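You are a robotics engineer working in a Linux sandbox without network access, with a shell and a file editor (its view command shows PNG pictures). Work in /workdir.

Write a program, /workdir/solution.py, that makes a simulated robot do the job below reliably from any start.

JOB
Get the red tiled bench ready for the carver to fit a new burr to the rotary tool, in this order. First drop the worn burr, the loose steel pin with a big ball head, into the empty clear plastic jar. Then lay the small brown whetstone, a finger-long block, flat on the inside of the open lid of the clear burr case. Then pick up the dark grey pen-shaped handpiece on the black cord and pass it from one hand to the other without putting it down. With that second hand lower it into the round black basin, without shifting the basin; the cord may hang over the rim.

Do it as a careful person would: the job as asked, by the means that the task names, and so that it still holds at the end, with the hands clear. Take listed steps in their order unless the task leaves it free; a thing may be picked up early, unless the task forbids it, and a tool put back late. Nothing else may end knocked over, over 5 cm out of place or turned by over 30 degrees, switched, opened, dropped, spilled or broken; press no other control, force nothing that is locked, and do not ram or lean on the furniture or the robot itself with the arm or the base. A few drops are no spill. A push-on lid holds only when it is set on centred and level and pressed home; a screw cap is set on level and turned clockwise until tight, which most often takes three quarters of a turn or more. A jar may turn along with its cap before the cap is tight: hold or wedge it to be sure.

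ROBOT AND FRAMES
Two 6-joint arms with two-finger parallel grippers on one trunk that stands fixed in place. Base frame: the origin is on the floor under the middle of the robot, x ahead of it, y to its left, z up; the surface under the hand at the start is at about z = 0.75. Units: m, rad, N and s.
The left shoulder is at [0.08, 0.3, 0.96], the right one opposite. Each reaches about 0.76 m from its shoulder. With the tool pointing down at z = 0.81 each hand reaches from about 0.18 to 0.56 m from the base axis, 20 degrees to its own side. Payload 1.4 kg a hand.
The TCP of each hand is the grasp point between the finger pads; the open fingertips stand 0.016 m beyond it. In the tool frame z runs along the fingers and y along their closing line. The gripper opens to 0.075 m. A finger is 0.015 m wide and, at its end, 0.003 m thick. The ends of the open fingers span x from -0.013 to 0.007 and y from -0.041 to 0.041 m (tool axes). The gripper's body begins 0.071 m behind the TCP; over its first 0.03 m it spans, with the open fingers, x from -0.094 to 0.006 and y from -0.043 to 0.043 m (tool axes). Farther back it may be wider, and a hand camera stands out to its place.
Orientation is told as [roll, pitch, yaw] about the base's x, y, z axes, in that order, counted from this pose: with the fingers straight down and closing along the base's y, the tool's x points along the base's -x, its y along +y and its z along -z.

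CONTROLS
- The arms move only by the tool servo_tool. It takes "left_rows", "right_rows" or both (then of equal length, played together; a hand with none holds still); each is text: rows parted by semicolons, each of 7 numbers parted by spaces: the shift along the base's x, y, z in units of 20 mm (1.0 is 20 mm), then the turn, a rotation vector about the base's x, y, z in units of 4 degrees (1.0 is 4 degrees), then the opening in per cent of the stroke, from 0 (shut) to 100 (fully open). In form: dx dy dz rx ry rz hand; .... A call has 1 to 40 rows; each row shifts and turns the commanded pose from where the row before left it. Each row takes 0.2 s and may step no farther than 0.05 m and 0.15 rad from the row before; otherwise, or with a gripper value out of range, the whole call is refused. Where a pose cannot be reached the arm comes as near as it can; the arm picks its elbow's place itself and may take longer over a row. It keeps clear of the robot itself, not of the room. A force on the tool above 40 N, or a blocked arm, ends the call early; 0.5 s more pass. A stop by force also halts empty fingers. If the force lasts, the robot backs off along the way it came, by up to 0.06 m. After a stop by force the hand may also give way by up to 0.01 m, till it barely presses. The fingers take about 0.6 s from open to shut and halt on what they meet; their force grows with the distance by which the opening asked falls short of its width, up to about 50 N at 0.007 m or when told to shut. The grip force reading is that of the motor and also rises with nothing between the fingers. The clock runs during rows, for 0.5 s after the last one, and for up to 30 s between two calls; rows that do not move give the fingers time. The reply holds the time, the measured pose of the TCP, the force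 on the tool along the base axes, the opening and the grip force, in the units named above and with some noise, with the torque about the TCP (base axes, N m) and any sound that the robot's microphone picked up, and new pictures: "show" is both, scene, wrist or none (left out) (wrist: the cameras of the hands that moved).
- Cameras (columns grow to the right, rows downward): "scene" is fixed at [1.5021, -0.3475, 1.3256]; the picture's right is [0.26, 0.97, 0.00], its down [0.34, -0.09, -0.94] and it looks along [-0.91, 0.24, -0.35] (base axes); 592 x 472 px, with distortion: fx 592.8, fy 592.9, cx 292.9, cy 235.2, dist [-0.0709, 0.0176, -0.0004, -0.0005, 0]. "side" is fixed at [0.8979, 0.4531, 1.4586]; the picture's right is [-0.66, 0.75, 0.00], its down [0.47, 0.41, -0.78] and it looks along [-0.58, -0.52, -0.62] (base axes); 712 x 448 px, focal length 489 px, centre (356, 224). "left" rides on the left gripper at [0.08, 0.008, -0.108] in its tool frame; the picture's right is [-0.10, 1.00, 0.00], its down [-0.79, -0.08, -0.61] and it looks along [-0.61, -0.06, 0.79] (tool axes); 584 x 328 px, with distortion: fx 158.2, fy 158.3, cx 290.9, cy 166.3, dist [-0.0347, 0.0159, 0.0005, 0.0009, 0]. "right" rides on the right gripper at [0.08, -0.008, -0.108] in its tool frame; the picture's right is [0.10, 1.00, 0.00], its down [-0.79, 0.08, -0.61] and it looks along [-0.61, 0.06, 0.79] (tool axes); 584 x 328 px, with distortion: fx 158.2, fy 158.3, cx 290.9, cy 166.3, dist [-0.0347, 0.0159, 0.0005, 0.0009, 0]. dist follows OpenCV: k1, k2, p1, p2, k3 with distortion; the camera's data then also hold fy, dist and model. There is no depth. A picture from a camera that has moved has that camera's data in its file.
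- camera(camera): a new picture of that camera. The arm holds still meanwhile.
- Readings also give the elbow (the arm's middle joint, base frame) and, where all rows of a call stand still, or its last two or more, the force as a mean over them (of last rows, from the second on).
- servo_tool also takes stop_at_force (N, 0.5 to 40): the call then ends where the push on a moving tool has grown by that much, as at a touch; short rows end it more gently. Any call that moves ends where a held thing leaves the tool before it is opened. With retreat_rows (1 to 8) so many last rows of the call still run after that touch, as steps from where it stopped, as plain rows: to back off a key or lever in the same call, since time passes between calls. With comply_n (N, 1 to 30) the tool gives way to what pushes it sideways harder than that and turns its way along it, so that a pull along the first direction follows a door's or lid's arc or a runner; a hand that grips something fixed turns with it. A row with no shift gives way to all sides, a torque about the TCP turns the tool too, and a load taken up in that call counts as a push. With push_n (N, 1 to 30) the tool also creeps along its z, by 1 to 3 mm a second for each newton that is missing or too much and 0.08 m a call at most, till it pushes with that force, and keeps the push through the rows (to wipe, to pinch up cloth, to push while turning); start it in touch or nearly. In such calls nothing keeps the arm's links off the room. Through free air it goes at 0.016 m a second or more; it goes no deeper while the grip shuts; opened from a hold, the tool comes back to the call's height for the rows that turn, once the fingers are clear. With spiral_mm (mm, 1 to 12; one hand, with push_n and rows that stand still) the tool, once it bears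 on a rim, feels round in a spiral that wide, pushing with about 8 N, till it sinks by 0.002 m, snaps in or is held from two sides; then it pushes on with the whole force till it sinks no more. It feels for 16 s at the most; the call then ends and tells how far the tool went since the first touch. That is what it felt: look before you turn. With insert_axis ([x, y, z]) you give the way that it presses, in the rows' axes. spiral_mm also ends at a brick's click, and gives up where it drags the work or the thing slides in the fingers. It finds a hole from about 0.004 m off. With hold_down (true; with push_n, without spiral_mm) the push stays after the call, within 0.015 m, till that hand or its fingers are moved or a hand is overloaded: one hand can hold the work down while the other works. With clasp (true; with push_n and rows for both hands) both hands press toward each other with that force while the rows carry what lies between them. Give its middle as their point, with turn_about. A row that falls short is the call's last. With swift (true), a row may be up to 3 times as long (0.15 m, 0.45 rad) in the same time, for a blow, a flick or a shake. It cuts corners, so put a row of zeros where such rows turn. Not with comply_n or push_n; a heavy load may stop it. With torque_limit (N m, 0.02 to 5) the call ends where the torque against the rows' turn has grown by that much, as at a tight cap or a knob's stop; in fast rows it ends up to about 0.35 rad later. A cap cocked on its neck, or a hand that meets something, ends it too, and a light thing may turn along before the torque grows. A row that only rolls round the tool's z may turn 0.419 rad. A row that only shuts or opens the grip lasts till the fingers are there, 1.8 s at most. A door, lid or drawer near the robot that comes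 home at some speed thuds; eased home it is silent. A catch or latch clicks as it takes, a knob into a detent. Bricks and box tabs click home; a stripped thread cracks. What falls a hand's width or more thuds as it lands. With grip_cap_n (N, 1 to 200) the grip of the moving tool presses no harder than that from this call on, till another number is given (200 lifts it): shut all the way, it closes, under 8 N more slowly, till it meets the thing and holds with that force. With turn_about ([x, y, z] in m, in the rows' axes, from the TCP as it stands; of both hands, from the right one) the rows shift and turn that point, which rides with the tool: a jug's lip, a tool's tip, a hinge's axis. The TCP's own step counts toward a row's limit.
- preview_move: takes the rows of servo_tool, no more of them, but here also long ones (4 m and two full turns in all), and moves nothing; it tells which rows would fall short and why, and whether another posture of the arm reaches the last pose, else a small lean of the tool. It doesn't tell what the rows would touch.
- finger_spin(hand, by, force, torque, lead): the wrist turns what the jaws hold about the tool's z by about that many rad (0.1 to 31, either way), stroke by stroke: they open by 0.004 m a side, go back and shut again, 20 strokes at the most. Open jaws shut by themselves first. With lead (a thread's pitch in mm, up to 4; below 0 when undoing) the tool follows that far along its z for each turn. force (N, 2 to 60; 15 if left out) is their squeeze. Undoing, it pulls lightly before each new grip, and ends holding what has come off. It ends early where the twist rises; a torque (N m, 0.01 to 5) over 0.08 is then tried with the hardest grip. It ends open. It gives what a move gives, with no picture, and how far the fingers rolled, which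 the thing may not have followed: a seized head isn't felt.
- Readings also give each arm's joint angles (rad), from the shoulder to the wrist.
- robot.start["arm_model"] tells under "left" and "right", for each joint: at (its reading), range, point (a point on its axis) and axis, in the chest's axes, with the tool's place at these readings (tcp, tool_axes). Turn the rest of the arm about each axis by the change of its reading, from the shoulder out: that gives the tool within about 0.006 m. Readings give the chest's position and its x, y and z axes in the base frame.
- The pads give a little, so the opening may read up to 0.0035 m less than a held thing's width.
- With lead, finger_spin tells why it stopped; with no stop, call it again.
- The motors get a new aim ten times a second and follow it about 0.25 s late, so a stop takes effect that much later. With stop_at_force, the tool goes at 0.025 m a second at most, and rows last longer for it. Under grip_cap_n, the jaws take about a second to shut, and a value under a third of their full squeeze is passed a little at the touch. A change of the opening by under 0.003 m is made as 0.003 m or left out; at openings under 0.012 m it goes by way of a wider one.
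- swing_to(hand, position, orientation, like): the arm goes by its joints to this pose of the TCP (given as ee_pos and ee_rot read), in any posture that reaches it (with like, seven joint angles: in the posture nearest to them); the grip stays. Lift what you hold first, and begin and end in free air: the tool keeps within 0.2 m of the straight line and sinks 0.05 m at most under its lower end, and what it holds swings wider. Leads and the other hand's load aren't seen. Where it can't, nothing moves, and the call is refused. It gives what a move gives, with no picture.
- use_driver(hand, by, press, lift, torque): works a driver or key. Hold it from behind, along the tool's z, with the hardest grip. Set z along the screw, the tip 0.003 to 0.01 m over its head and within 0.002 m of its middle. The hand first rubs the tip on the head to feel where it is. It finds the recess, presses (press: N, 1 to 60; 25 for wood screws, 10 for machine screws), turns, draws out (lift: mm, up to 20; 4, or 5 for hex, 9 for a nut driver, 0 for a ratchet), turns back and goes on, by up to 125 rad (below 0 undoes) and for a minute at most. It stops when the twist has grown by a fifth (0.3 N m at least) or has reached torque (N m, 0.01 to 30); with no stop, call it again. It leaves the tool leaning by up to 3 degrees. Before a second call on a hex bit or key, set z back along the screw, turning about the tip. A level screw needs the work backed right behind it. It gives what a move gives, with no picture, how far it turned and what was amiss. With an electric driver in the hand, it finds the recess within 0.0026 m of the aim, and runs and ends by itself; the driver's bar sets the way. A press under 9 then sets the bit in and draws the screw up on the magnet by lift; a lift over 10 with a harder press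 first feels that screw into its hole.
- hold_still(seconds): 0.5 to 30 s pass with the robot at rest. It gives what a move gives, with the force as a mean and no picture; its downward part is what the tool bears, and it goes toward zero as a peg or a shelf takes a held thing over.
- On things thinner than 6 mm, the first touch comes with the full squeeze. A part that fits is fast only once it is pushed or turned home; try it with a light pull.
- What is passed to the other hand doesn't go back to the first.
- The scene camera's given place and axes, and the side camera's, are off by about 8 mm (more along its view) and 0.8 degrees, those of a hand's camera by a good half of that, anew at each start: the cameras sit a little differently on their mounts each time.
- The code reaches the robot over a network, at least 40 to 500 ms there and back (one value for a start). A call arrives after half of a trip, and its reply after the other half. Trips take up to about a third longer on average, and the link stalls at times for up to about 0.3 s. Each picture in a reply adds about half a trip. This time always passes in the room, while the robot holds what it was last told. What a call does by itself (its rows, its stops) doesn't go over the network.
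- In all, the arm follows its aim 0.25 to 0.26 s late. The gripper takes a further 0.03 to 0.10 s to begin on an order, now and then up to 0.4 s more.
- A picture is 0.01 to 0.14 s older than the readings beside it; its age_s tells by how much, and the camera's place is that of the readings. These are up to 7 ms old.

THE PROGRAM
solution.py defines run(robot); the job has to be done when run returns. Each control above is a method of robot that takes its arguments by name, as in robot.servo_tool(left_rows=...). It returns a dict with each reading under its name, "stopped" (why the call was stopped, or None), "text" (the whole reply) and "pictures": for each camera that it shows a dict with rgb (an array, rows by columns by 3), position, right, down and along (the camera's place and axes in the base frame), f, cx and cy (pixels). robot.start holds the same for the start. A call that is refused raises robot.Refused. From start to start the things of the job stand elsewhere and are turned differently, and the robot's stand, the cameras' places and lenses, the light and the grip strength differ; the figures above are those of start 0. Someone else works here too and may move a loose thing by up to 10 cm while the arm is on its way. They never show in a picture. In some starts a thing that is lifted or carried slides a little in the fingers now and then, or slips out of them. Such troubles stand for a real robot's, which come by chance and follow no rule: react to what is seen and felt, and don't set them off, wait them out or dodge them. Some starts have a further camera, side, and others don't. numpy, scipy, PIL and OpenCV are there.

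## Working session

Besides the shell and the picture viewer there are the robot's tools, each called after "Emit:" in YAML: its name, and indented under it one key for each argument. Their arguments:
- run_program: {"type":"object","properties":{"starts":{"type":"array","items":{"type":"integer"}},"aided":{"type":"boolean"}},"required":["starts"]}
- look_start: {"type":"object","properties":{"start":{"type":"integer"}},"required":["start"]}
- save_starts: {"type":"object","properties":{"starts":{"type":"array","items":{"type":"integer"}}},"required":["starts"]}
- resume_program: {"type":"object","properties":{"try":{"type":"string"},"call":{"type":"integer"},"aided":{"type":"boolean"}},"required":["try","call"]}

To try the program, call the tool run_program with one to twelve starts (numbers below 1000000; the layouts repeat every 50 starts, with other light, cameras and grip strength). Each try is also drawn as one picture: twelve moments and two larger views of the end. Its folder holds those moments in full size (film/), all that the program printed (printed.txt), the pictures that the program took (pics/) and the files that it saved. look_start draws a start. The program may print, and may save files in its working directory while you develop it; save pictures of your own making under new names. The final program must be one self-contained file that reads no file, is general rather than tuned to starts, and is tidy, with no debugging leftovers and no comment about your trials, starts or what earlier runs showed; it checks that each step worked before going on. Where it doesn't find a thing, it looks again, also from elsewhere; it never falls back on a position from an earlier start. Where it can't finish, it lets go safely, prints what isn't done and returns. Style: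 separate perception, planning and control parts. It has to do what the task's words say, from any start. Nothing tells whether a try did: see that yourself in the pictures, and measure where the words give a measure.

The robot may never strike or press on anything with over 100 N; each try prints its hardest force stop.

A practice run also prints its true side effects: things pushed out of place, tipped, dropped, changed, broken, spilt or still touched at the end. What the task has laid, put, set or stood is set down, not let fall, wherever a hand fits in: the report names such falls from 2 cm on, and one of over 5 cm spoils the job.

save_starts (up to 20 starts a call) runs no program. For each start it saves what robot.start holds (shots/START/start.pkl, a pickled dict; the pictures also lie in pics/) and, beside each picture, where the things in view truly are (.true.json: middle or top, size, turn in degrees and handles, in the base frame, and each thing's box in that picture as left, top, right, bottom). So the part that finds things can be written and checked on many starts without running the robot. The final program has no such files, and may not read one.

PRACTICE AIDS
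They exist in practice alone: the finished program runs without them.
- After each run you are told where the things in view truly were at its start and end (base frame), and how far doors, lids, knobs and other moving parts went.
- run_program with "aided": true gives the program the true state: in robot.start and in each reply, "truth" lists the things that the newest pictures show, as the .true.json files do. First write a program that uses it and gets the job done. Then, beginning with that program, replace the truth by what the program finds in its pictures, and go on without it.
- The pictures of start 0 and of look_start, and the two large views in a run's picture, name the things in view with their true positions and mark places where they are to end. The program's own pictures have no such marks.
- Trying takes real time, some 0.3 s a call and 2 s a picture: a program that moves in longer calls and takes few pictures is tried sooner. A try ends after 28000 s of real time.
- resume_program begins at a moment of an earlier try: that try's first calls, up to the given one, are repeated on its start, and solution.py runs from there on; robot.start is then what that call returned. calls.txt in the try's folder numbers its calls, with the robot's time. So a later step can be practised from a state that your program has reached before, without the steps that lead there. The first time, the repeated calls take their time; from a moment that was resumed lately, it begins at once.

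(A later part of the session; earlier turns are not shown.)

```bash
cd /workdir; cat src/a_head.py; sed -n 1,420p src/b_perc.py
```

```text
"""Readies the carver's bench: the worn burr into the jar, the whetstone onto the case's lid, and the
handpiece from one hand to the other and into the basin.

Everything is found with the hand cameras, and looked at again from close by before it is touched.
"""
import copy
import math
from dataclasses import dataclass, replace

import cv2
import numpy as np
from scipy.optimize import least_squares
from scipy.spatial.transform import Rotation

# Sizes of the things (m).
BENCH_Z = 0.75
SAFE_Z = BENCH_Z + 0.14
BURR_LENGTH, BURR_SHANK, BURR_BALL = 0.052, 0.003, 0.007
JAR_RADIUS, JAR_HEIGHT = 0.04, 0.094
STONE_LENGTH, STONE_WIDTH, STONE_HEIGHT = 0.078, 0.028, 0.014
LID_LENGTH, LID_WIDTH, LID_FLOOR, LID_WALL = 0.116, 0.074, 0.004, 0.01
RACK_START, RACK_HEIGHT = 0.055, 0.04
PEN_LENGTH, PEN_RADIUS, PEN_RING = 0.156, 0.0135, 0.018
PEN_PROFILE = ([-0.067, -0.01, -0.004], [0.0072, 0.0128, PEN_RADIUS])
BASIN_RADIUS, BASIN_HEIGHT, BASIN_FLOOR, BASIN_FLOOR_RADIUS, BASIN_MOUTH_RADIUS = 0.113, 0.072, 0.004, 0.082, 0.102
BOTTLE_RADIUS, BOTTLE_HEIGHT = 0.018, 0.098

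# What the things take up: radius and height, or the span along their x, half their width, and height.
ROUND_BULK = {"jar": (JAR_RADIUS, JAR_HEIGHT), "basin": (BASIN_RADIUS, BASIN_HEIGHT),
              "bottle": (BOTTLE_RADIUS, BOTTLE_HEIGHT)}
OBLONG_BULK = {"burr": (-BURR_LENGTH / 2, BURR_LENGTH / 2, BURR_BALL / 2, BURR_BALL),
               "stone": (-STONE_LENGTH / 2, STONE_LENGTH / 2, STONE_WIDTH / 2, STONE_HEIGHT),
               "handpiece": (-PEN_LENGTH / 2, PEN_LENGTH / 2, PEN_RADIUS, 2 * PEN_RADIUS),
               "lid": (RACK_START, 1.5 * LID_WIDTH, LID_LENGTH / 2, RACK_HEIGHT),
               "shoulder beam": (-0.08, 0.17, 0.43, 0.11)}

# The hand (m, tool frame).
STROKE = 0.075
TIP = 0.016
FINGER_DEPTH = [-0.07, -0.062, -0.045, -0.02, 0.0, TIP]
FINGER_FRONT = [-0.098, -0.098, -0.062, -0.034, -0.016, -0.008]
FINGER_THICKNESS = [0.026, 0.026, 0.022, 0.013, 0.006, 0.003]
FINGER_BACK = 0.007

DOWN = np.diag([-1.0, 1.0, -1.0])
AHEAD, LEFT, UP = np.eye(3)


class Setback(Exception):
    """An attempt at a step has failed; the step may be tried again."""


# ----------------------------------------------------------------------------------------------
# Geometry
# ----------------------------------------------------------------------------------------------

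def turn(vector):
    return Rotation.from_rotvec(vector).as_matrix()


def turn_vector(matrix):
    return Rotation.from_matrix(matrix).as_rotvec()


def unit(vector):
    return vector / np.linalg.norm(vector)


def heading(yaw):
    return np.array([math.cos(yaw), math.sin(yaw), 0.0])


def circle(count):
    return np.array([heading(2 * math.pi * k / count) for k in range(count)])


def wrapped(angle, period=2 * math.pi):
    return (angle + period / 2) % period - period / 2


def at_height(xy, z):
    return np.array([xy[0], xy[1], z])


def box_corners(xs, ys, zs):
    return np.array([(x, y, z) for x in xs for y in ys for z in zs])


def slant(yaw=0.0, pitch=0.0, roll=0.0):
    """Axes whose x is raised by pitch, which are then rolled about the level x and turned by yaw."""
    return turn(yaw * UP) @ turn(roll * AHEAD) @ turn(-pitch * LEFT)


def attitude(yaw=0.0, pitch=0.0, roll=0.0):
    """Tool axes: the fingers swing ahead by pitch, then leftward by roll, and all turns by yaw."""
    return slant(yaw, pitch, roll) @ DOWN


def axes_along(x, rough_z):
    """Axes with the given x, whose z comes as near as it can to rough_z."""
    y = unit(np.cross(rough_z, x))
    return np.column_stack([x, y, np.cross(x, y)])


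def lean_and_yaw(axes):
    """Splits tool axes into the shortest turn from straight down and the yaw that goes before it."""
    normal = np.cross(-UP, axes[:, 2])
    size = np.linalg.norm(normal)
    lean = normal / size * math.atan2(size, -axes[2, 2]) if size > 1e-9 else np.zeros(3)
    upright = turn(-lean) @ axes
    return lean, math.atan2(-upright[1, 0], -upright[0, 0])


@dataclass
class Pose:
    position: np.ndarray
    axes: np.ndarray

    def to_base(self, points):
        return np.asarray(points) @ self.axes.T + self.position

    def to_local(self, points):
        return (np.asarray(points) - self.position) @ self.axes

    def __matmul__(self, local):
        """Where a pose is that is given in this one's frame."""
        return Pose(self.to_base(local.position), self.axes @ local.axes)

    @property
    def inverse(self):
        return Pose(-self.position @ self.axes, self.axes.T)

    def shifted(self, shift):
        return Pose(self.position + shift, self.axes)

    def moved(self, local_shift):
        return self.shifted(self.axes @ local_shift)

    def backed_off(self, distance):
        return self.moved(-distance * UP)

    def raised_to(self, height):
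        return self.shifted(max(0.0, height - self.position[2]) * UP)

    def towards(self, other, share):
        """The tool's pose part way to another; the yaw never passes through the wrist's blind side."""
        (lean0, yaw0), (lean1, yaw1) = lean_and_yaw(self.axes), lean_and_yaw(other.axes)
        axes = turn(lean0 + share * (lean1 - lean0)) @ attitude(yaw0 + share * (yaw1 - yaw0))
        return Pose(self.position + share * (other.position - self.position), axes)


BENCH = Pose(BENCH_Z * UP, np.eye(3))


@dataclass
class Thing:
    """A thing on a plane: its middle (x, y), the way its x points, how well it matched, and how far
    above the plane it seems to stand."""
    xy: np.ndarray
    yaw: float = 0.0
    score: float = 0.0
    rise: float = 0.0

    def on(self, plane=BENCH):
        """The frame at the middle of its foot."""
        return plane @ Pose(at_height(self.xy, self.rise), slant(self.yaw))

    def apart(self, other):
        return float(np.linalg.norm(self.xy - other.xy))


def finger_points(opening):
    """Points on the hull of each of the two fingers, in the tool frame."""
    depth = np.linspace(-0.07, TIP, 10)
    front = np.interp(depth, FINGER_DEPTH, FINGER_FRONT)
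    thickness = np.interp(depth, FINGER_DEPTH, FINGER_THICKNESS)
    return [np.array([(x, side * (opening / 2 + y), z) for z, far, thick in zip(depth, front, thickness)
                      for x in np.linspace(far, FINGER_BACK, 2 + int(-far / 0.015)) for y in (0, thick)])
            for side in (-1, 1)]


def bulk_points(name):
    """Points on the hull of a thing, in its own frame."""
    if name in ROUND_BULK:
        radius, height = ROUND_BULK[name]
        return np.vstack([radius * circle(16) + z * UP for z in (0, height)])
    back, front, half_width, height = OBLONG_BULK[name]
    return box_corners(np.linspace(back, front, 5), (-half_width, half_width), (0, height))


# ----------------------------------------------------------------------------------------------
# Perception
# ----------------------------------------------------------------------------------------------

class View:
    """A hand camera's picture, as channels in which things stand out from the red bench.

    pale is high where a pixel isn't red, whatever its brightness; dull also grows with darkness;
    brown is like dull but stays low in white glare; grey is like dull but linear, so that blur doesn't
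    shift its edges; busy is high on fine texture.
    """

    def __init__(self, picture, pose, opening):
        self.picture, self.pose, self.opening = picture, pose, opening
        self.axes = np.column_stack([picture[key] for key in ("right", "down", "along")])
        self.position = np.array(picture["position"], float)
        smooth = cv2.GaussianBlur(picture["rgb"].astype(np.float32), (0, 0), 0.6)
        red, green, blue = cv2.split(np.log(smooth + 10))
        pale = (green + blue) / 2 - red
        grain = np.abs(red - cv2.GaussianBlur(red, (0, 0), 1.5))
        self.channels = {"pale": pale, "dull": pale - 0.9 * red, "brown": np.minimum(pale, -0.45) - red,
                         "dark": -red, "bright": (green + blue) / 2, "yellow": green - blue,
                         "grey": smooth @ np.float32([-1.7, 0.5, 0.5]) / 200,
                         "busy": np.log(cv2.GaussianBlur(grain, (0, 0), 2.5) + 0.01)}

    def pixels(self, points):
        """Where points of the base frame show; far outside the picture for those out of its field."""
        local = (points - self.position) @ self.axes
        depth = np.maximum(local[..., 2], 0.3 * np.hypot(local[..., 0], local[..., 1]) + 1e-6)
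        x, y = local[..., 0] / depth, local[..., 1] / depth
        k1, k2, p1, p2, k3 = self.picture.get("dist", [0.0] * 5)
        r2 = x * x + y * y
        gain = 1 + r2 * (k1 + r2 * (k2 + r2 * k3))
        column = self.picture["f"] * (x * gain + 2 * p1 * x * y + p2 * (r2 + 2 * x * x))
        row = self.picture.get("fy", self.picture["f"]) * (y * gain + p1 * (r2 + 2 * y * y) + 2 * p2 * x * y)
        return np.stack([column + self.picture["cx"], row + self.picture["cy"]], -1)

    def sample(self, channel, points):
        """The channel at a 2-D array of points; NaN where nothing is seen."""
        return cv2.remap(self.channels[channel], self.pixels(points).astype(np.float32), None, cv2.INTER_LINEAR,
                         borderValue=math.nan)

    def blanked(self, mask):
        view = copy.copy(self)
        view.channels = {name: np.where(mask, np.float32(math.nan), values) for name, values in self.channels.items()}
        return view

    def without(self, *hulls):
        """The view with the convex hulls of some sets of points blanked out."""
        mask = np.zeros(self.picture["rgb"].shape[:2], np.uint8)
        for points in hulls:
            hull = cv2.convexHull(np.round(self.pixels(points)).astype(np.int32))
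            cv2.fillConvexPoly(mask, hull, 1)
            cv2.polylines(mask, [hull], True, 1, 3)
        return self.blanked(mask)

    def without_black(self):
        red = self.picture["rgb"][..., 0].copy()
        return self.blanked(cv2.medianBlur(red, 11) < 0.27 * np.percentile(red, 75))

    def mounted(self, mount):
        """The view from where the camera really sits on the hand, with the hand blanked out."""
        view = copy.copy(self)
        view.position = self.position + self.pose.axes @ mount
        body = box_corners((-0.094, 0.008), (-0.052, 0.052), (-0.13, -0.062))
        return view.without(*[self.pose.to_base(part) for part in (body, *finger_points(self.opening))])


def camera_mount(views):
    """How far a camera sits from its given place, in the tool frame, from where it sees the open fingers."""
    ticks = np.arange(-0.018, 0.0181, 0.0012)
    shifts = box_corners(ticks, ticks, ticks)
    contrasts = []
    for view in views:
        edges, normals = [], []
        for side in (-1, 1):
            face = side * (view.opening / 2 + 0.0007)
            for z in np.linspace(-0.02, 0.012, 6):
                edges += [(0.005, face + side * np.interp(z, FINGER_DEPTH, FINGER_THICKNESS), z),
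                          (np.interp(z, FINGER_DEPTH, FINGER_FRONT), face, z)]
                normals += [(0, side, 0.6), (0, -side, 0)]
            edges += [(0.005, face + side * 0.001, TIP - 0.003)] * 2
            normals += [(0.8, 0, 0.6)] * 2
        inner, outer = (view.sample("dark", view.pose.to_base(edges + gap * np.array(normals) - shifts[:, None]))
                        for gap in (-0.0012, 0.0012))
        contrasts.append(np.nan_to_num(inner - outer))
    fit = 2 * np.tanh(np.max(contrasts, axis=0) / 0.5).sum(axis=1) - ((shifts / 0.012) ** 2).sum(axis=1)
    weights = np.exp(fit - fit.max())
    return weights @ shifts / weights.sum()


@dataclass
class Edge:
    """A stretch of a thing's outline: the channel is higher at the inner points than at the outer ones.

    With several levels the channel's least value over them counts, which leaves an upright thing's footprint.
    A stretch that doesn't always show has a least_fit.
    """
    channel: str
    inner: np.ndarray
    outer: np.ndarray
    levels: tuple
    contrast: float
    bias: float = 0.0
    least_fit: float = -1.0


@dataclass
class Outline:
    """What a thing looks like from above, and how finely it is searched for.

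    A fit of least_score counts where the thing is expected, one of sure_score anywhere.
    """
    edges: list
    step: float
    least_score: float
    sure_score: float = 1.0
    period: float = 0.0
    yaw_step: float = 0.0


def straight_edge(channel, start, end, inset, outset, levels, contrast, count=7):
    """An edge that runs anticlockwise round the thing."""
    points = np.linspace(start, end, count)
    normal = unit(np.array([end[1] - start[1], start[0] - end[0]]))
    return Edge(channel, points - inset * normal, points + outset * normal, levels, contrast)


def round_edges(channel, inner, outer, levels, contrast):
    return [Edge(channel, inner * arc, outer * arc, levels, contrast) for arc in np.split(circle(36)[:, :2], 4)]


def mirrored(*points):
    return np.array([(x, side * y) for x, y in points for side in (-1, 1)])


def burr_outline():
    """A thin line that stops at both ends, unlike the joints between the tiles."""
    level, half = (BURR_SHANK,), BURR_LENGTH / 2 - 0.004
    edges = []
    for side in (-1, 1):
        end = np.array([(side * (half - inset), 0) for inset in (0, 0.004, 0.008)])
        beyond = end + (side * 0.017, 0)
        beside = np.vstack([beyond + (0, 0.009), beyond - (0, 0.009)])
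        edges += [straight_edge("pale", (-side * half, 0), (side * half, 0), 0, 0.0055, level, 0.15),
                  Edge("pale", end, beyond, level, 0.15),
                  Edge("pale", beside, np.vstack([beyond, beyond]), level, 0.08, bias=0.14)]
    return Outline(edges, 0.0015, 0.78, 0.86, math.pi, math.radians(6))


def burr_in_jar_outline():
    half, level = BURR_LENGTH / 2 - 0.006, (BURR_BALL,)
    edges = [straight_edge("bright", (-side * half, 0), (side * half, 0), 0, 0.005, level, 0.1) for side in (-1, 1)]
    return Outline(edges, 0.0015, 0.7, 1.0, math.pi, math.radians(6))


def stone_outline(channel, levels, contrast):
    """The end toward the robot may lie at the bench's edge and merge with the floor."""
    x, y, gap = STONE_LENGTH / 2, STONE_WIDTH / 2, 0.0045
    sides = [((gap - x, -y), (x - gap, -y)), ((x - gap, y), (gap - x, y)),
             ((x, gap - y), (x, y - gap)), ((-x, y - gap), (-x, gap - y))]
    edges = [straight_edge(channel, *side, gap, gap, levels, contrast) for side in sides]
    edges[-1].least_fit = 0.55
    return Outline(edges, 0.003, 0.66, 0.72, math.pi, math.radians(7.5))


def held_stone_outline():
    """The end toward the camera, which the fingers don't hide."""
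    x, y = STONE_LENGTH / 2, STONE_WIDTH / 2 - 0.005
    edges = [straight_edge(channel, (-x, y), (-x, -y), 0.003, 0.003, (0.0,), 0.7) for channel in ("dark", "dull")]
    return Outline(edges, 0.001, 0.4)


def lid_outline():
    """The lid's x points over the hinge to the tray, where the rack of burrs makes a fine texture."""
    x, y, gap = LID_WIDTH / 2, LID_LENGTH / 2, 0.005
    sides = [((-x, y - gap), (-x, gap - y)), ((gap - x, -y), (x + 0.02, -y)), ((x + 0.02, y), (gap - x, y))]
    edges = [straight_edge("pale", *side, gap, gap, (0.0, LID_WALL), 0.15) for side in sides]
    rack = np.linspace((0.085, -0.035), (0.085, 0.035), 5)
    edges.append(Edge("busy", rack, rack - (0.09, 0), (LID_FLOOR,), 0.6))
    return Outline(edges, 0.004, 0.5, 0.66, 2 * math.pi, math.radians(6))


def handpiece_edges(last, contrast):
    """The nose's end, the bright ring behind the collet, and the flanks up to a station.

    The handpiece's x points from its nose to its cord.
    """
    level, nose = (PEN_RADIUS,), mirrored((-0.062, 0.004))
    collet = np.array([(PEN_RING - gap, y) for gap in (0.003, 0.008, 0.02) for y in np.linspace(-0.008, 0.008, 5)])
    edges = [Edge("dull", np.vstack([nose, nose]), mirrored((-0.073, 0.008), (-0.086, 0.003)), level, contrast, -0.15),
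             Edge("dull", nose, mirrored((-0.04, 0.006)), level, 0.3, bias=0.6),
             Edge("dark", collet, collet * (0, 1) + (PEN_RING + 0.003, 0), (1.9 * PEN_RADIUS,), 0.2, least_fit=0.4)]
    for stations in np.split(np.linspace(-0.062, last, 12), 2):
        radii = np.interp(stations, *PEN_PROFILE)
        edges += [Edge("dull", np.column_stack([stations, side * (radii - 0.004)]),
                       np.column_stack([stations, side * (radii + 0.005)]), level, contrast) for side in (-1, 1)]
    return edges


def handpiece_outline():
    tail = Edge("dull", mirrored((0.06, 0.003)), mirrored((0.1, 0.009)), (1.8 * PEN_RADIUS,), 0.3, least_fit=0.4)
    return Outline(handpiece_edges(0.066, 0.4) + [tail], 0.003, 0.64, 0.72, 2 * math.pi, math.radians(4))


def handpiece_front_outline():
    """In the air its ring is well lit, but a flank may merge with the dark hand that holds it."""
    nose, cone, ring, *flanks = handpiece_edges(0.0, 0.7)
    edges = [nose, cone, replace(ring, least_fit=-1.0)] + [replace(flank, least_fit=0.3) for flank in flanks]
    return Outline(edges, 0.002, 0.52, 1.0, 2 * math.pi, math.radians(4))


def handpiece_in_basin_outline():
    level = (PEN_RADIUS,)
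    edges = [straight_edge("bright", (0.015 - side * 0.04, -side * PEN_RADIUS), (0.015 + side * 0.04, -side * PEN_RADIUS),
                           0.009, 0.008, level, 0.3) for side in (-1, 1)]
    return Outline(edges, 0.003, 0.82, 1.0, math.pi, math.radians(6))


OUTLINES = {
    "basin": Outline(round_edges("dull", BASIN_RADIUS - 0.016, BASIN_RADIUS + 0.016, (BASIN_HEIGHT,), 0.6),
                     0.005, 0.5, 0.55),
    "lid": lid_outline(),
    "handpiece": handpiece_outline(),
    "jar": Outline(round_edges("pale", JAR_RADIUS - 0.013, JAR_RADIUS + 0.007, (0.0, JAR_HEIGHT), 0.2),
                   0.003, 0.5, 0.6),
    "bottle": Outline(round_edges("yellow", 0.004, 0.03, (0.8 * BOTTLE_HEIGHT,), 0.8), 0.003, 0.6, 0.6),
    "stone": stone_outline("brown", (0.0, STONE_HEIGHT), 0.25),
    "burr": burr_outline(),
}
BURR_IN_JAR = burr_in_jar_outline()
LID_END = replace(OUTLINES["lid"], edges=OUTLINES["lid"].edges[2:3], least_score=0.75)
HANDPIECE_IN_BASIN = handpiece_in_basin_outline()
STONE_ON_LID = stone_outline("dark", (STONE_HEIGHT,), 0.12)
HELD_OUTLINES = {"burr": replace(OUTLINES["burr"], least_score=0.5), "stone": held_stone_outline()}
HANDPIECE_FRONT = handpiece_front_outline()
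UNSEEN_FIT = 0.3


def outline_scores(view, outline, plane, xs, ys, yaws):
    """How well the outline fits at each yaw and each place of a square grid on the plane, 1 at best."""
    step = xs[1] - xs[0]
    margin = math.ceil(max(np.linalg.norm([*edge.inner, *edge.outer], axis=1).max() for edge in outline.edges) / step)
    ticks = [values[0] + step * np.arange(-margin, len(values) + margin) for values in (xs, ys)]
    ground = plane.to_base(np.concatenate(np.meshgrid(*ticks, [0.0], indexing="ij"), -1))
    plans = {(channel, levels): np.min([view.sample(channel, ground + z * plane.axes[:, 2]) for z in levels], axis=0)
             for channel, levels in {(edge.channel, edge.levels) for edge in outline.edges}}
    scores = []
    for yaw in yaws:
        rotation = slant(yaw)[:2, :2]
        fits = []
        for edge in outline.edges:
            inner, outer = (np.array([plans[edge.channel, edge.levels][i:i + len(xs), j:j + len(ys)]
                                      for i, j in np.round(points @ rotation.T / step).astype(int) + margin])
                            for points in (edge.inner, edge.outer))
            contrast = np.tanh((inner - outer + edge.bias) / edge.contrast)
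            fits.append(np.maximum(np.nan_to_num(contrast, nan=UNSEEN_FIT).mean(axis=0), edge.least_fit))
        scores.append(0.75 * np.mean(fits, axis=0) + 0.25 * np.min(fits, axis=0))
    return np.array(scores)


def locate(view, outline, around, span, yaw_doubt=math.pi, plane=BENCH):
    """The best fit of an outline on the plane, within span (along x and y) and yaw_doubt of a guess."""
    yaw, yaw_doubt = (around.yaw, yaw_doubt) if yaw_doubt < outline.period / 2 else (0.0, outline.period / 2)
    yaws = yaw + np.linspace(-yaw_doubt, yaw_doubt, 1 + 2 * math.ceil(yaw_doubt / (outline.yaw_step or 1)))
    xs, ys = (middle + outline.step * np.arange(-count, count + 1)
              for middle, count in zip(around.xy, np.ceil(np.ones(2) * span / outline.step)))
    scores = outline_scores(view, outline, plane, xs, ys, yaws)
    k, i, j = np.unravel_index(scores.argmax(), scores.shape)
    ticks = outline.step * np.linspace(-3, 3, 19)
    xs, ys = xs[i] + ticks, ys[j] + ticks
    yaws = np.unique(yaws[k] + min(outline.yaw_step, yaw_doubt) * np.linspace(-1.5, 1.5, 9))
    scores = outline_scores(view, outline, plane, xs, ys, yaws)
    weights = np.exp((scores - scores.max()) / 0.025)
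    weights /= weights.sum()
    return Thing(np.array([weights.sum((0, 2)) @ xs, weights.sum((0, 1)) @ ys]),
                 wrapped(weights.sum((1, 2)) @ yaws), float(scores.max()))


def shows(view, outline, frame, span, yaw_doubt):
    """Whether the outline fits about where the frame is."""
    return locate(view, outline, Thing(np.zeros(2)), span, yaw_doubt, frame).score >= outline.least_score


def fit_size(view, outline, thing, stiffness):
    """Refines a fit by letting the bench seem nearer or farther, as it does when the hand's tilt is read wrongly."""
    rises = np.linspace(-0.025, 0.025, 7)
    fits = [locate(view, outline, thing, 0.03, outline.yaw_step, BENCH.shifted(rise * UP)) for rise in rises]
    scores = np.array([fit.score for fit in fits]) - stiffness * rises ** 2
    weights = np.exp((scores - scores.max()) / 0.025)
    return Thing(weights @ [fit.xy for fit in fits] / weights.sum(), fits[scores.argmax()].yaw, scores.max())


def fit_contour(view, channel, guess, points, normals, doubt, reaches):
    """Lays a flat contour on the picture's edges, where the channel drops along its outward normals.

    doubt tells how far the guess of its frame may be off, along and about its axes. Returns the frame and
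    the share of the points that lie on an edge.
    """
    steps = np.linspace(-1, 1, 61)

    def moved(change):
        return guess @ Pose((change * doubt)[:3], turn((change * doubt)[3:]))

    def misses(change):
        return strength * ((view.pixels(moved(change).to_base(points)) - found) * across).sum(axis=1)

    best = np.zeros(6)
    for reach in reaches:
        frame = moved(best)
        spokes = frame.to_base(points[:, None] + reach * steps[:, None] * normals[:, None])
        profile = view.sample(channel, spokes)
        drop = np.nan_to_num(profile[:, :-10] - profile[:, 10:])
        found = view.pixels(spokes[np.arange(len(points)), 5 + (drop * (1 - 0.5 * steps[5:-5] ** 2)).argmax(axis=1)])
        strength = np.clip(drop.max(axis=1) / 0.2, 0, 1) * np.isfinite(profile[:, 15:-15]).all(axis=1)
        tangent = view.pixels(frame.to_base(points + 0.001 * np.cross(UP, normals))) - view.pixels(spokes[:, 30])
        across = tangent[:, ::-1] * (1, -1) / (np.linalg.norm(tangent, axis=1, keepdims=True) + 1e-9)
        best = least_squares(lambda change: np.append(np.arcsinh(misses(change) / 0.7), change), best).x
    return moved(best), np.mean((strength > 0.5) & (np.abs(misses(best)) < 1.5))


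def fit_rim(view, name, thing):
    """Places the jar or the basin in space by the circle of its rim."""
    radius, height = ROUND_BULK[name]
    channel, reaches = ("pale", (0.012, 0.008, 0.006)) if name == "jar" else ("dull", (0.03, 0.02, 0.012))
    guess = thing.on().shifted(height * UP)
    normals = circle(60)
    if name == "basin":
        wall_shows = ((view.position - guess.to_base(radius * normals)) * (normals - 0.35 * UP)).sum(axis=1) > 0
        normals = normals[~wall_shows]
    rim, agreeing = fit_contour(view, channel, guess, radius * normals, normals, (0.02, 0.02, 0.01, 0.06, 0.06, 0), reaches)
    return Thing(rim.position[:2], 0.0, (thing.score + agreeing) / 2, rim.position[2] - BENCH_Z - height)


def facing(view, handpiece):
    """The handpiece's frame, rolled about its axis so that its z points at the camera."""
    centre = handpiece.to_base(PEN_RADIUS * UP)
    return Pose(centre, axes_along(handpiece.axes[:, 0], view.position - centre)).moved(-PEN_RADIUS * UP)


def sight_handpiece(view, guess, span):
    """The frame of a handpiece in the air, or None. Fits are begun at several distances, and vote."""
    stations, across = np.linspace(-0.064, 0.006, 24), np.linspace(-0.004, 0.004, 8)
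    radii = np.interp(stations, *PEN_PROFILE)
    middle = np.array([stations.mean(), 0, PEN_RADIUS])
    points = [(station, side * radius, PEN_RADIUS) for side in (-1, 1) for station, radius in zip(stations, radii)]
    points += [(PEN_PROFILE[0][0], y, PEN_RADIUS) for y in across] + [(PEN_RING, y, 2 * PEN_RADIUS) for y in across]
    normals = np.repeat([-LEFT, LEFT, -AHEAD, AHEAD], [len(stations)] * 2 + [len(across)] * 2, axis=0)
    sightings = []
    for shift in np.linspace(-0.7, 0.7, 5) * span:
        plane = facing(view, guess.shifted(shift * unit(guess.to_base(middle) - view.position)))
        match = locate(view, HANDPIECE_FRONT, Thing(np.zeros(2)), span, min(10 * span, 0.3), plane)
        if match.score < HANDPIECE_FRONT.least_score:
            continue
        frame, agreeing = fit_contour(view, "grey", match.on(plane).moved(middle), points - middle, normals,
                                      (0.02, 0.01, 0.025, 0, 0.06, 0.15), (0.007, 0.005, 0.005))
        if agreeing > 0.5:
            sightings.append((match.score + agreeing, frame.moved(-middle)))
    support = [sum(merit for merit, other in sightings if np.linalg.norm(other.position - frame.position) < 0.005) + own
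               for own, frame in sightings]
    return sightings[np.argmax(support)][1] if sightings else None


def slid_in_hand(view, name, held):
    """Where a thing lies in the hand now, given where it lay; it can only have slid along the fingers' faces."""
    if name not in HELD_OUTLINES:
        return held
    match = locate(view, HELD_OUTLINES[name], Thing(np.zeros(2)), (0.02, 0.001), 0.05, view.pose @ held)
    return held.moved(match.xy[0] * AHEAD) if match.score >= HELD_OUTLINES[name].least_score else held


class Scene:
    """Where the things on the bench were last seen."""

    REACHED_X, REACHED_Y = (0.23, 0.69), (-0.53, 0.53)
    SMALL_THINGS_X = 0.57
    CORD_SWING = math.radians(80)
    YAW_DOUBTS = {"handpiece": (0.2, 0.8), "lid": (0.07, 0.8)}
    SIZE_STIFFNESS = {"stone": 100, "lid": 200, "handpiece": 100}
    LOOKALIKES = {"burr": ("jar", "handpiece", "basin", "lid", "stone", "bottle"),
                  "stone": ("jar", "handpiece", "lid", "bottle"), "lid": ("basin",)}

    def __init__(self):
        self.things = {}

    def others(self, *names):
        return {name: thing for name, thing in self.things.items() if name not in names}

    def _match(self, name, view, around, span, yaw_doubt):
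        view = view.without(*[thing.on().to_base(bulk_points(other)) for other, thing in self.things.items()
                              if other in self.LOOKALIKES.get(name, ())])
        thing = locate(view, OUTLINES[name], around, span, yaw_doubt)
        if name in ("jar", "basin"):
            return fit_rim(view, name, thing)
        return fit_size(view, OUTLINES[name], thing, self.SIZE_STIFFNESS[name]) if name in self.SIZE_STIFFNESS else thing

    def _match_widely(self, name, view, around, span, yaw_doubt):
        """A sure match in the part of a window that the hands can work in, or None."""
        low, high = np.transpose([self.REACHED_X, self.REACHED_Y])
        if name in ("burr", "stone"):
            view, high = view.without_black(), (self.SMALL_THINGS_X, high[1])
        low, high = (np.clip(around.xy + sign * span, low, high) for sign in (-1, 1))
        thing = self._match(name, view, Thing((low + high) / 2, around.yaw), (high - low) / 2 + 0.001, yaw_doubt)
        return thing if thing.score >= OUTLINES[name].sure_score else None

    def _rematch(self, name, view, span):
        """The match within span of a thing's last place, and a clearly better one around there or None."""
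        near_doubt, wide_doubt = self.YAW_DOUBTS.get(name, (math.pi, math.pi))
        near = self._match(name, view, self.things[name], span, near_doubt)
        other = self._match_widely(name, view, self.things[name], 0.13, wide_doubt)
        return near, other if other and other.score >= near.score + 0.08 else None

    def search(self, name, views):
        """Looks for a thing on all of the bench that the views show well; nearer sightings count more."""
        sightings = []
        for view in views:
            around = Thing(np.array([np.mean(self.REACHED_X), view.position[1]]))
            thing = self._match_widely(name, view, around, 0.28, self.CORD_SWING if name == "handpiece" else math.pi)
```

```bash
cd /workdir; sed -n 420,470p src/b_perc.py; cat src/c_plan.py
```

```text
            thing = self._match_widely(name, view, around, 0.28, self.CORD_SWING if name == "handpiece" else math.pi)
            if thing:
                sightings.append((thing.score - 0.4 * np.linalg.norm(thing.xy - view.position[:2]), thing))
        if sightings:
            self.things[name] = max(sightings, key=lambda sighting: sighting[0])[1]
        return bool(sightings)

    def track(self, name, view):
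        """Looks for a thing where it was and around there. Returns it, or None."""
        near, other = self._rematch(name, view, 0.024)
        if other is None and near.score < OUTLINES[name].least_score:
            return None
        self.things[name] = other or near
        return self.things[name]

    def has_left(self, name, view, leeway):
        """Whether a thing, much of which the hand may hide, clearly shows farther off than leeway."""
        near, other = self._rematch(name, view, leeway)
        if other is None or near.score >= OUTLINES[name].least_score or other.apart(self.things[name]) <= leeway:
            return False
        self.things[name] = other
        return True

    def lid_end_offset(self, view):
        """How far along the lid its left end shows from where it is expected; zero where that end is hidden."""
        frame = self.things["lid"].on()
        end = locate(view, LID_END, Thing(np.zeros(2)), (0.001, 0.016), 0.05, frame)
        return frame.axes[:, 1] * end.xy[1] * (end.score >= LID_END.least_score)

    def burr_in_jar(self, view):
        return shows(view, BURR_IN_JAR, self.things["jar"].on(), 0.018, math.pi)

    def stone_on_lid(self, view):
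        """Whether the whetstone shows within the lid's walls, give or take its shadow."""
        floor = self.things["lid"].on() @ Pose(LID_FLOOR * UP, slant(math.pi / 2))
        stone = locate(view, STONE_ON_LID, Thing(np.zeros(2)), 0.022, 0.8, floor)
        extent = np.abs(floor.to_local(stone.on(floor).to_base(bulk_points("stone")))).max(axis=0) - 0.004
        return stone.score >= STONE_ON_LID.least_score and (extent[:2] < (LID_LENGTH / 2, LID_WIDTH / 2)).all()

    def handpiece_in_basin(self, view):
        slope = self.things["basin"].on() @ Pose(0.02 * UP, slant(pitch=math.radians(20)))
        return shows(view, HANDPIECE_IN_BASIN, slope, (0.015, 0.04), 0.8)

# ----------------------------------------------------------------------------------------------
# Planning
# ----------------------------------------------------------------------------------------------

class Reach:
    """Tells from the arm's model how far a pose lies inside the arm's limits."""

    def __init__(self, model, chest):
        point, axis = np.array(model["point"]), np.array(model["axis"])
        self.base = np.array(chest) + [point[0, 0], point[0, 1], point[1, 2]]
        self.offset = np.linalg.norm((point[1] - point[0])[:2])
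        upper, fore = point[3] - point[1], point[4] - point[3]
        self.upper, self.fore = np.linalg.norm(upper), np.linalg.norm(fore)
        self.elbow_zero = model["at"][3] - math.acos(upper @ fore / self.upper / self.fore)
        wrist = point[6] + axis[6] * ((point[5] - point[6]) @ axis[6])
        self.link = np.linalg.norm(np.cross(wrist - point[4], axis[4]))
        self.wrist = (wrist - model["tcp"]) @ np.array(model["tool_axes"]).T
        self.limits = np.array(model["range"])

    def _in_arm_plane(self, pose):
        """The level way out to the wrist, the fingers' pitch, and the forearm's end from the shoulder."""
        offset = pose.to_base(self.wrist) - self.base
        out = heading(math.atan2(offset[1], offset[0]))
        pitch = math.atan2(pose.axes[:, 2] @ out, pose.axes[2, 2]) % (2 * math.pi)
        return out, pitch, offset @ out - self.offset - self.link * math.sin(pitch), offset[2] - self.link * math.cos(pitch)

    def spare_length(self, pose):
        """How far the arm is from being stretched (m)."""
        return self.upper + self.fore - math.hypot(*self._in_arm_plane(pose)[2:])

    def slack(self, pose):
        """Positive where the pose is reached with some room to spare, in about radians."""
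        stretch = 5 * (self.spare_length(pose) - 0.012)
        if stretch < 0:
            return stretch
        out, pitch, radial, rise = self._in_arm_plane(pose)
        span, fingers = math.hypot(radial, rise), pose.axes[:, 2]
        cosine = (self.upper ** 2 + span ** 2 - self.fore ** 2) / (2 * self.upper * span)
        shoulder = math.atan2(radial, rise) - math.acos(np.clip(cosine, -1, 1))
        forearm = math.atan2(radial - self.upper * math.sin(shoulder), rise - self.upper * math.cos(shoulder))
        ahead = math.sin(pitch) * UP - math.cos(pitch) * out
        angles = [shoulder, forearm - shoulder + self.elbow_zero, pitch - forearm - self.elbow_zero,
                  math.acos(np.clip(fingers[1] * out[0] - fingers[0] * out[1], -1, 1)),
                  math.acos(np.clip(-pose.axes[:, 0] @ ahead, -1, 1))]
        low, high = self.limits[[1, 3, 4, 5, 6]].T
        return min(stretch, np.min(angles - low) - 0.08, np.min(high - angles) - 0.08)

    def eased(self, pose, measure=None):
        """The pose, with the fingers leant outward as little as is needed for the measure, slack by default."""
        measure = measure or self.slack
        offset = pose.position - self.base
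        sideways = heading(math.atan2(offset[1], offset[0]) - math.pi / 2)
        leant = [Pose(pose.position, turn(lean * sideways) @ pose.axes) for lean in np.radians(range(61))]
        return next((each for each in leant if measure(each) >= 0), None) or max(leant, key=measure)

    def short_of_stretch(self, pose):
        """Eases a pose that would stretch the arm, whose elbow could then flip over."""
        return self.eased(pose, lambda each: self.spare_length(each) - 0.007)


def hand_points(opening):
    """Points on the hull of the fingers, the gripper's body and the camera, in the tool frame."""
    body = box_corners(np.linspace(-0.094, 0.006, 7), np.linspace(-0.046, 0.046, 7), (-0.071, -0.1))
    bracket = box_corners(np.linspace(0, 0.07, 5), (-0.012, 0.012), (-0.112,))
    camera = [(x, y, z) for x, z in ((0.07, -0.12), (0.087, -0.103), (0.104, -0.12)) for y in (-0.022, 0, 0.022)]
    return np.vstack([body, bracket, camera, *finger_points(opening)])


def beyond_box(*excess):
    """Signed distance from a solid, given how far points lie beyond each of its perpendicular bounds."""
    excess = np.stack(excess)
    return np.linalg.norm(np.maximum(excess, 0), axis=0) + np.minimum(excess.max(axis=0), 0)


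def distance_to(name, thing, points):
    """Signed distances of points from a thing on the bench."""
    x, y, z = thing.on().to_local(points).T
    if name in OBLONG_BULK:
        back, front, half_width, height = OBLONG_BULK[name]
        return beyond_box(np.maximum(back - x, x - front), np.abs(y) - half_width, z - height)
    radius, height = ROUND_BULK[name]
    if name == "basin":
        inside = np.interp(z, [0, height], [BASIN_FLOOR_RADIUS, BASIN_MOUTH_RADIUS])
        half_wall = (radius - BASIN_MOUTH_RADIUS) / 2
        return beyond_box(np.abs(np.hypot(x, y) - inside - half_wall) - half_wall, z - height)
    return beyond_box(np.hypot(x, y) - radius, z - height)


def clearance(pose, points, obstacles):
    """How near the points come to the obstacles, or to the beam that the arms stand on."""
    placed, obstacles = pose.to_base(points), {**obstacles, "shoulder beam": Thing(np.zeros(2))}
    return min(distance_to(name, thing, placed).min() for name, thing in obstacles.items())


def pose_cost(pose, reach, points, obstacles):
    """What speaks against working at a pose: it grows as the arm stretches and as the hand nears things."""
    hover = pose.shifted(0.04 * UP)
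    if min(reach.slack(pose), reach.slack(hover) + 0.03) < 0:
        return math.inf
    room = clearance(pose, points, obstacles)
    if room < -0.01:
        return math.inf
    return 15 * max(0.0, 0.03 - reach.spare_length(hover)) + 40 * max(0.0, 0.03 - room) + 400 * max(0.0, 0.008 - room)


def choose(options, reach, opening, obstacles, what):
    """The best of some (pose, cost) options."""
    points = hand_points(opening)
    best, least = None, math.inf
    for pose, cost in sorted(options, key=lambda option: option[1]):
        if cost >= least:
            break
        cost += pose_cost(pose, reach, points, obstacles)
        if cost < least:
            best, least = pose, cost
    if best is None:
        raise Setback(f"there is no clear pose within reach to {what}")
    return best


@dataclass
class Grip:
    """How a thing is taken from the bench."""
    name: str
    opening: float
    release: float
    widths: tuple
    station: float = 0.0
    pitches: tuple = tuple(range(0, 41, 4))
    preferred_pitch: float = 0.0
    preferred_yaw: float = 0.0
    look_from: tuple = (0.0, 0.0, 0.03)
    look_lean: float = 1.0
    yaws: tuple = (0.0, math.pi)


BURR_GRIP = Grip("burr", 0.028, 0.018, (0.0005, 0.008), station=-0.002)
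STONE_GRIP = Grip("stone", 0.058, 0.04, (0.022, 0.033), pitches=tuple(range(0, 33, 4)), preferred_pitch=12,
                  preferred_yaw=-0.4, look_from=(0.0, 0.0, 0.04))
REAR_GRIP = Grip("handpiece", 0.062, STROKE, (0.02, 0.034), station=0.057, look_from=(-0.069, 0.0, 0.05), look_lean=0.4,
                 yaws=(0.0,))
MIDDLE_GRIP = Grip("handpiece", 0.062, 0.048, (0.02, 0.034), station=-0.01, look_from=(-0.008, 0.0, 0.05), yaws=(0.0,))


def plan_grasp(grip, thing, reach, obstacles):
    """The tool's pose with its fingertips on the bench on either side of the thing."""
    spot = thing.on().to_base(grip.station * AHEAD)
    options = []
    for yaw in (wrapped(thing.yaw + flip) for flip in grip.yaws):
        for pitch in grip.pitches:
            for roll in range(-24, 25, 4):
                axes = attitude(yaw, *np.radians([pitch, roll]))
                cost = math.radians(abs(pitch - grip.preferred_pitch) + 4 * abs(roll)) + 0.15 * abs(yaw - grip.preferred_yaw)
                options.append((Pose(spot, axes).backed_off(TIP), cost))
    return choose(options, reach, grip.opening, obstacles, f"take the {grip.name}")


def plan_close_look(grip, grasp, thing):
    """A pose near the grasp, with a share of its lean, from which the camera sees all of the thing."""
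    upright = Pose(grasp.position, attitude(lean_and_yaw(grasp.axes)[1]))
    return upright.towards(grasp, grip.look_lean).shifted(slant(thing.yaw) @ grip.look_from)


def carried_along(pose, before, after):
    """A pose that keeps its place by a thing which is now seen a little elsewhere, perhaps end for end."""
    after = Thing(after.xy, before.yaw + wrapped(after.yaw - before.yaw, math.pi), rise=after.rise)
    return after.on() @ before.on().inverse @ pose


def in_hand(grasp, thing):
    """A thing's frame in the tool's after a grasp; one with like ends counts as pointing away from the camera."""
    frame = thing.on()
    if frame.axes[:, 0] @ grasp.axes[:, 0] > 0:
        frame = Pose(frame.position, frame.axes @ slant(math.pi))
    return grasp.inverse @ frame


def squared_up(handpiece, tool):
    """The handpiece's frame once the fingers have shut on it: midway between them, with its z up them."""
    spot = tool.to_local(handpiece.to_base((MIDDLE_GRIP.station, 0, PEN_RADIUS))) * (1, 0, 1)
    axis = handpiece.axes[:, 0] @ tool.axes
    axes = DOWN @ slant(pitch=math.atan2(-axis[2], -axis[0]))
    return tool @ Pose(spot, axes).moved((-MIDDLE_GRIP.station, 0, -PEN_RADIUS))


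def plan_low_carry(start, goal, points, obstacles):
    """Poses on the lowest way over the bench that is clear; the hand turns on the way, at its start or at its end."""
    least_room = min(0.025, *[clearance(pose, points, obstacles) - 0.004 for pose in (start, goal)])
    for height in np.arange(BENCH_Z + 0.035, SAFE_Z, 0.015):
        first, last = (pose.raised_to(height) for pose in (start, goal))
        for middle in (first.towards(last, 0.5), Pose(first.position, last.axes), Pose(last.position, first.axes)):
            way = [a.towards(b, share) for a, b in ((first, middle), (middle, last)) for share in np.linspace(0, 1, 9)]
            if all(clearance(pose, points, obstacles) > least_room for pose in way):
                return [first, middle, last, goal]
    return [start.raised_to(SAFE_Z), goal.raised_to(SAFE_Z), goal]


def plan_burr_drop(held, jar, reach, obstacles):
    """The burr slants into the middle of the jar's mouth, its shank first."""
    middle = jar.on().to_base((JAR_HEIGHT - 0.01) * UP)
    options = [(Pose(middle, attitude(yaw, math.radians(pitch))).moved(-held.position), abs(pitch - 28) / 57 + abs(yaw))
               for pitch in range(16, 45, 4) for yaw in np.radians(range(-60, 61, 15))]
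    return choose(options, reach, BURR_GRIP.release, obstacles, "drop the burr")


def plan_stone_laying(held, lid, reach, obstacles):
    """The whetstone lies along the lid, as level as the arm can hold it; the camera keeps away from the basin if it can."""
    middle = lid.on().to_base(LID_FLOOR * UP)
    options = [(Pose(middle, slant(lid.yaw + way * math.pi / 2, *np.radians([pitch, roll]))) @ held.inverse,
                way + (abs(roll) + 3 * pitch) / 10)
               for way in (-1, 1) for roll in range(-24, 25, 2) for pitch in (0, 4, 8)]
    return choose(options, reach, STONE_GRIP.release, obstacles, "lay the whetstone down")


def beside_lid(lay, lid):
    """Where the whetstone waits over bare bench, while the camera sees the lid past it."""
    return lay.shifted(slant(lid.yaw) @ (-0.08, 0.0, 0.02))


HANDOVER_Z = BENCH_Z + 0.13
HANDOVER_ROLL = math.radians(62)


def plan_take(handpiece, side):
    """The second hand's grasp on a handpiece in the air, at its balance; that hand comes from its own side."""
    axes = axes_along(handpiece.axes[:, 0], slant(roll=-side * HANDOVER_ROLL)[:, 2]) @ attitude(pitch=math.radians(10))
    return Pose(handpiece.to_base((MIDDLE_GRIP.station, 0, PEN_RADIUS)), axes).moved((0.003, 0, 0.002))


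TAKE_STANDOFFS = (0.075, 0.035, 0.0)


def plan_offer(held, handpiece, side, giver, taker, obstacles, earlier):
    """The first hand's pose for the handover: in easy reach of both arms, over bare bench, and away from
    the earlier offers that came to nothing."""
    axes = slant(roll=side * HANDOVER_ROLL)
    hand, shaft = hand_points(STROKE), bulk_points("handpiece")
    best, most = None, -math.inf
    for x in np.arange(0.38, 0.54, 0.02):
        for y in np.arange(-0.25, 0.251, 0.02):
            frame = Pose(np.array([x, y, HANDOVER_Z]), axes).moved(-PEN_RADIUS * UP)
            offer, take = frame @ held.inverse, plan_take(frame, side)
            slack = min(giver.slack(offer.shifted(0.02 * UP)), *[taker.slack(take.backed_off(way)) for way in TAKE_STANDOFFS])
            room = min(clearance(offer, hand, obstacles), clearance(take, hand, obstacles), 0.035)
            bare = min(clearance(Thing(np.array([x, y])).on().shifted(0.05 * UP), shaft, obstacles), 0.05)
            fresh = min([np.linalg.norm(offer.position - other.position) for other in earlier] + [0.05])
            merit = min(slack, 0.25) + 10 * room + 4 * bare + 5 * fresh - np.linalg.norm([x, y] - handpiece.xy)
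            if slack > 0 and room > 0.01 and merit > most:
                best, most = offer, merit
    if best is None:
        raise Setback("there is no room to pass the handpiece")
    return best


def plan_lowering(held, basin, reach, obstacles):
    """The handpiece stands nose down on the basin's floor, so that its stiff cord leads over the rim."""
    nose = basin.on().to_base((0.012 - BASIN_FLOOR_RADIUS, 0, BASIN_FLOOR + 0.004))
    options = [(Pose(nose, slant(0.0, math.radians(23), math.radians(roll))).moved((PEN_LENGTH / 2, 0, -PEN_RADIUS))
                @ held.inverse, abs(roll) / 20) for roll in range(-30, 31, 3)]
    return choose(options, reach, MIDDLE_GRIP.release, obstacles, "lower the handpiece")


def plan_vantage(name, thing, reach, shift=(0.0, 0.0, 0.0)):
    """A pose above everything on the bench, from which the camera sees a thing and the bench around it."""
    offset = {"jar": (0, 0, 0.175), "basin": (-0.03, 0, 0.19), "handpiece": (-0.045, 0, 0.15)}.get(name, (0, 0, 0.15))
    return reach.eased(Pose(at_height(thing.xy, BENCH_Z) + offset + shift, attitude()))


def plan_survey(side, reach, count):
    """Poses from which a hand's camera sees its half of the bench; they differ with the count of surveys so far."""
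    shift = [(0, 0, 0), (-0.03, 0.05, 0.02), (-0.015, -0.04, -0.02), (0, 0.08, -0.01)][count % 4]
    spots = [(0.34, 0.28, -8), (0.42, 0.14, 0), (0.5 if side > 0 else 0.55, 0.22, 10), (0.47, 0.35, 6)]
    return [reach.eased(Pose((np.array([x, y, BENCH_Z + 0.2]) + shift) * (1, side, 1), attitude(pitch=math.radians(pitch))))
            for x, y, pitch in spots]


def plan_rest(side):
    return Pose(np.array([0.33, side * 0.3, BENCH_Z + 0.2]), attitude())
```

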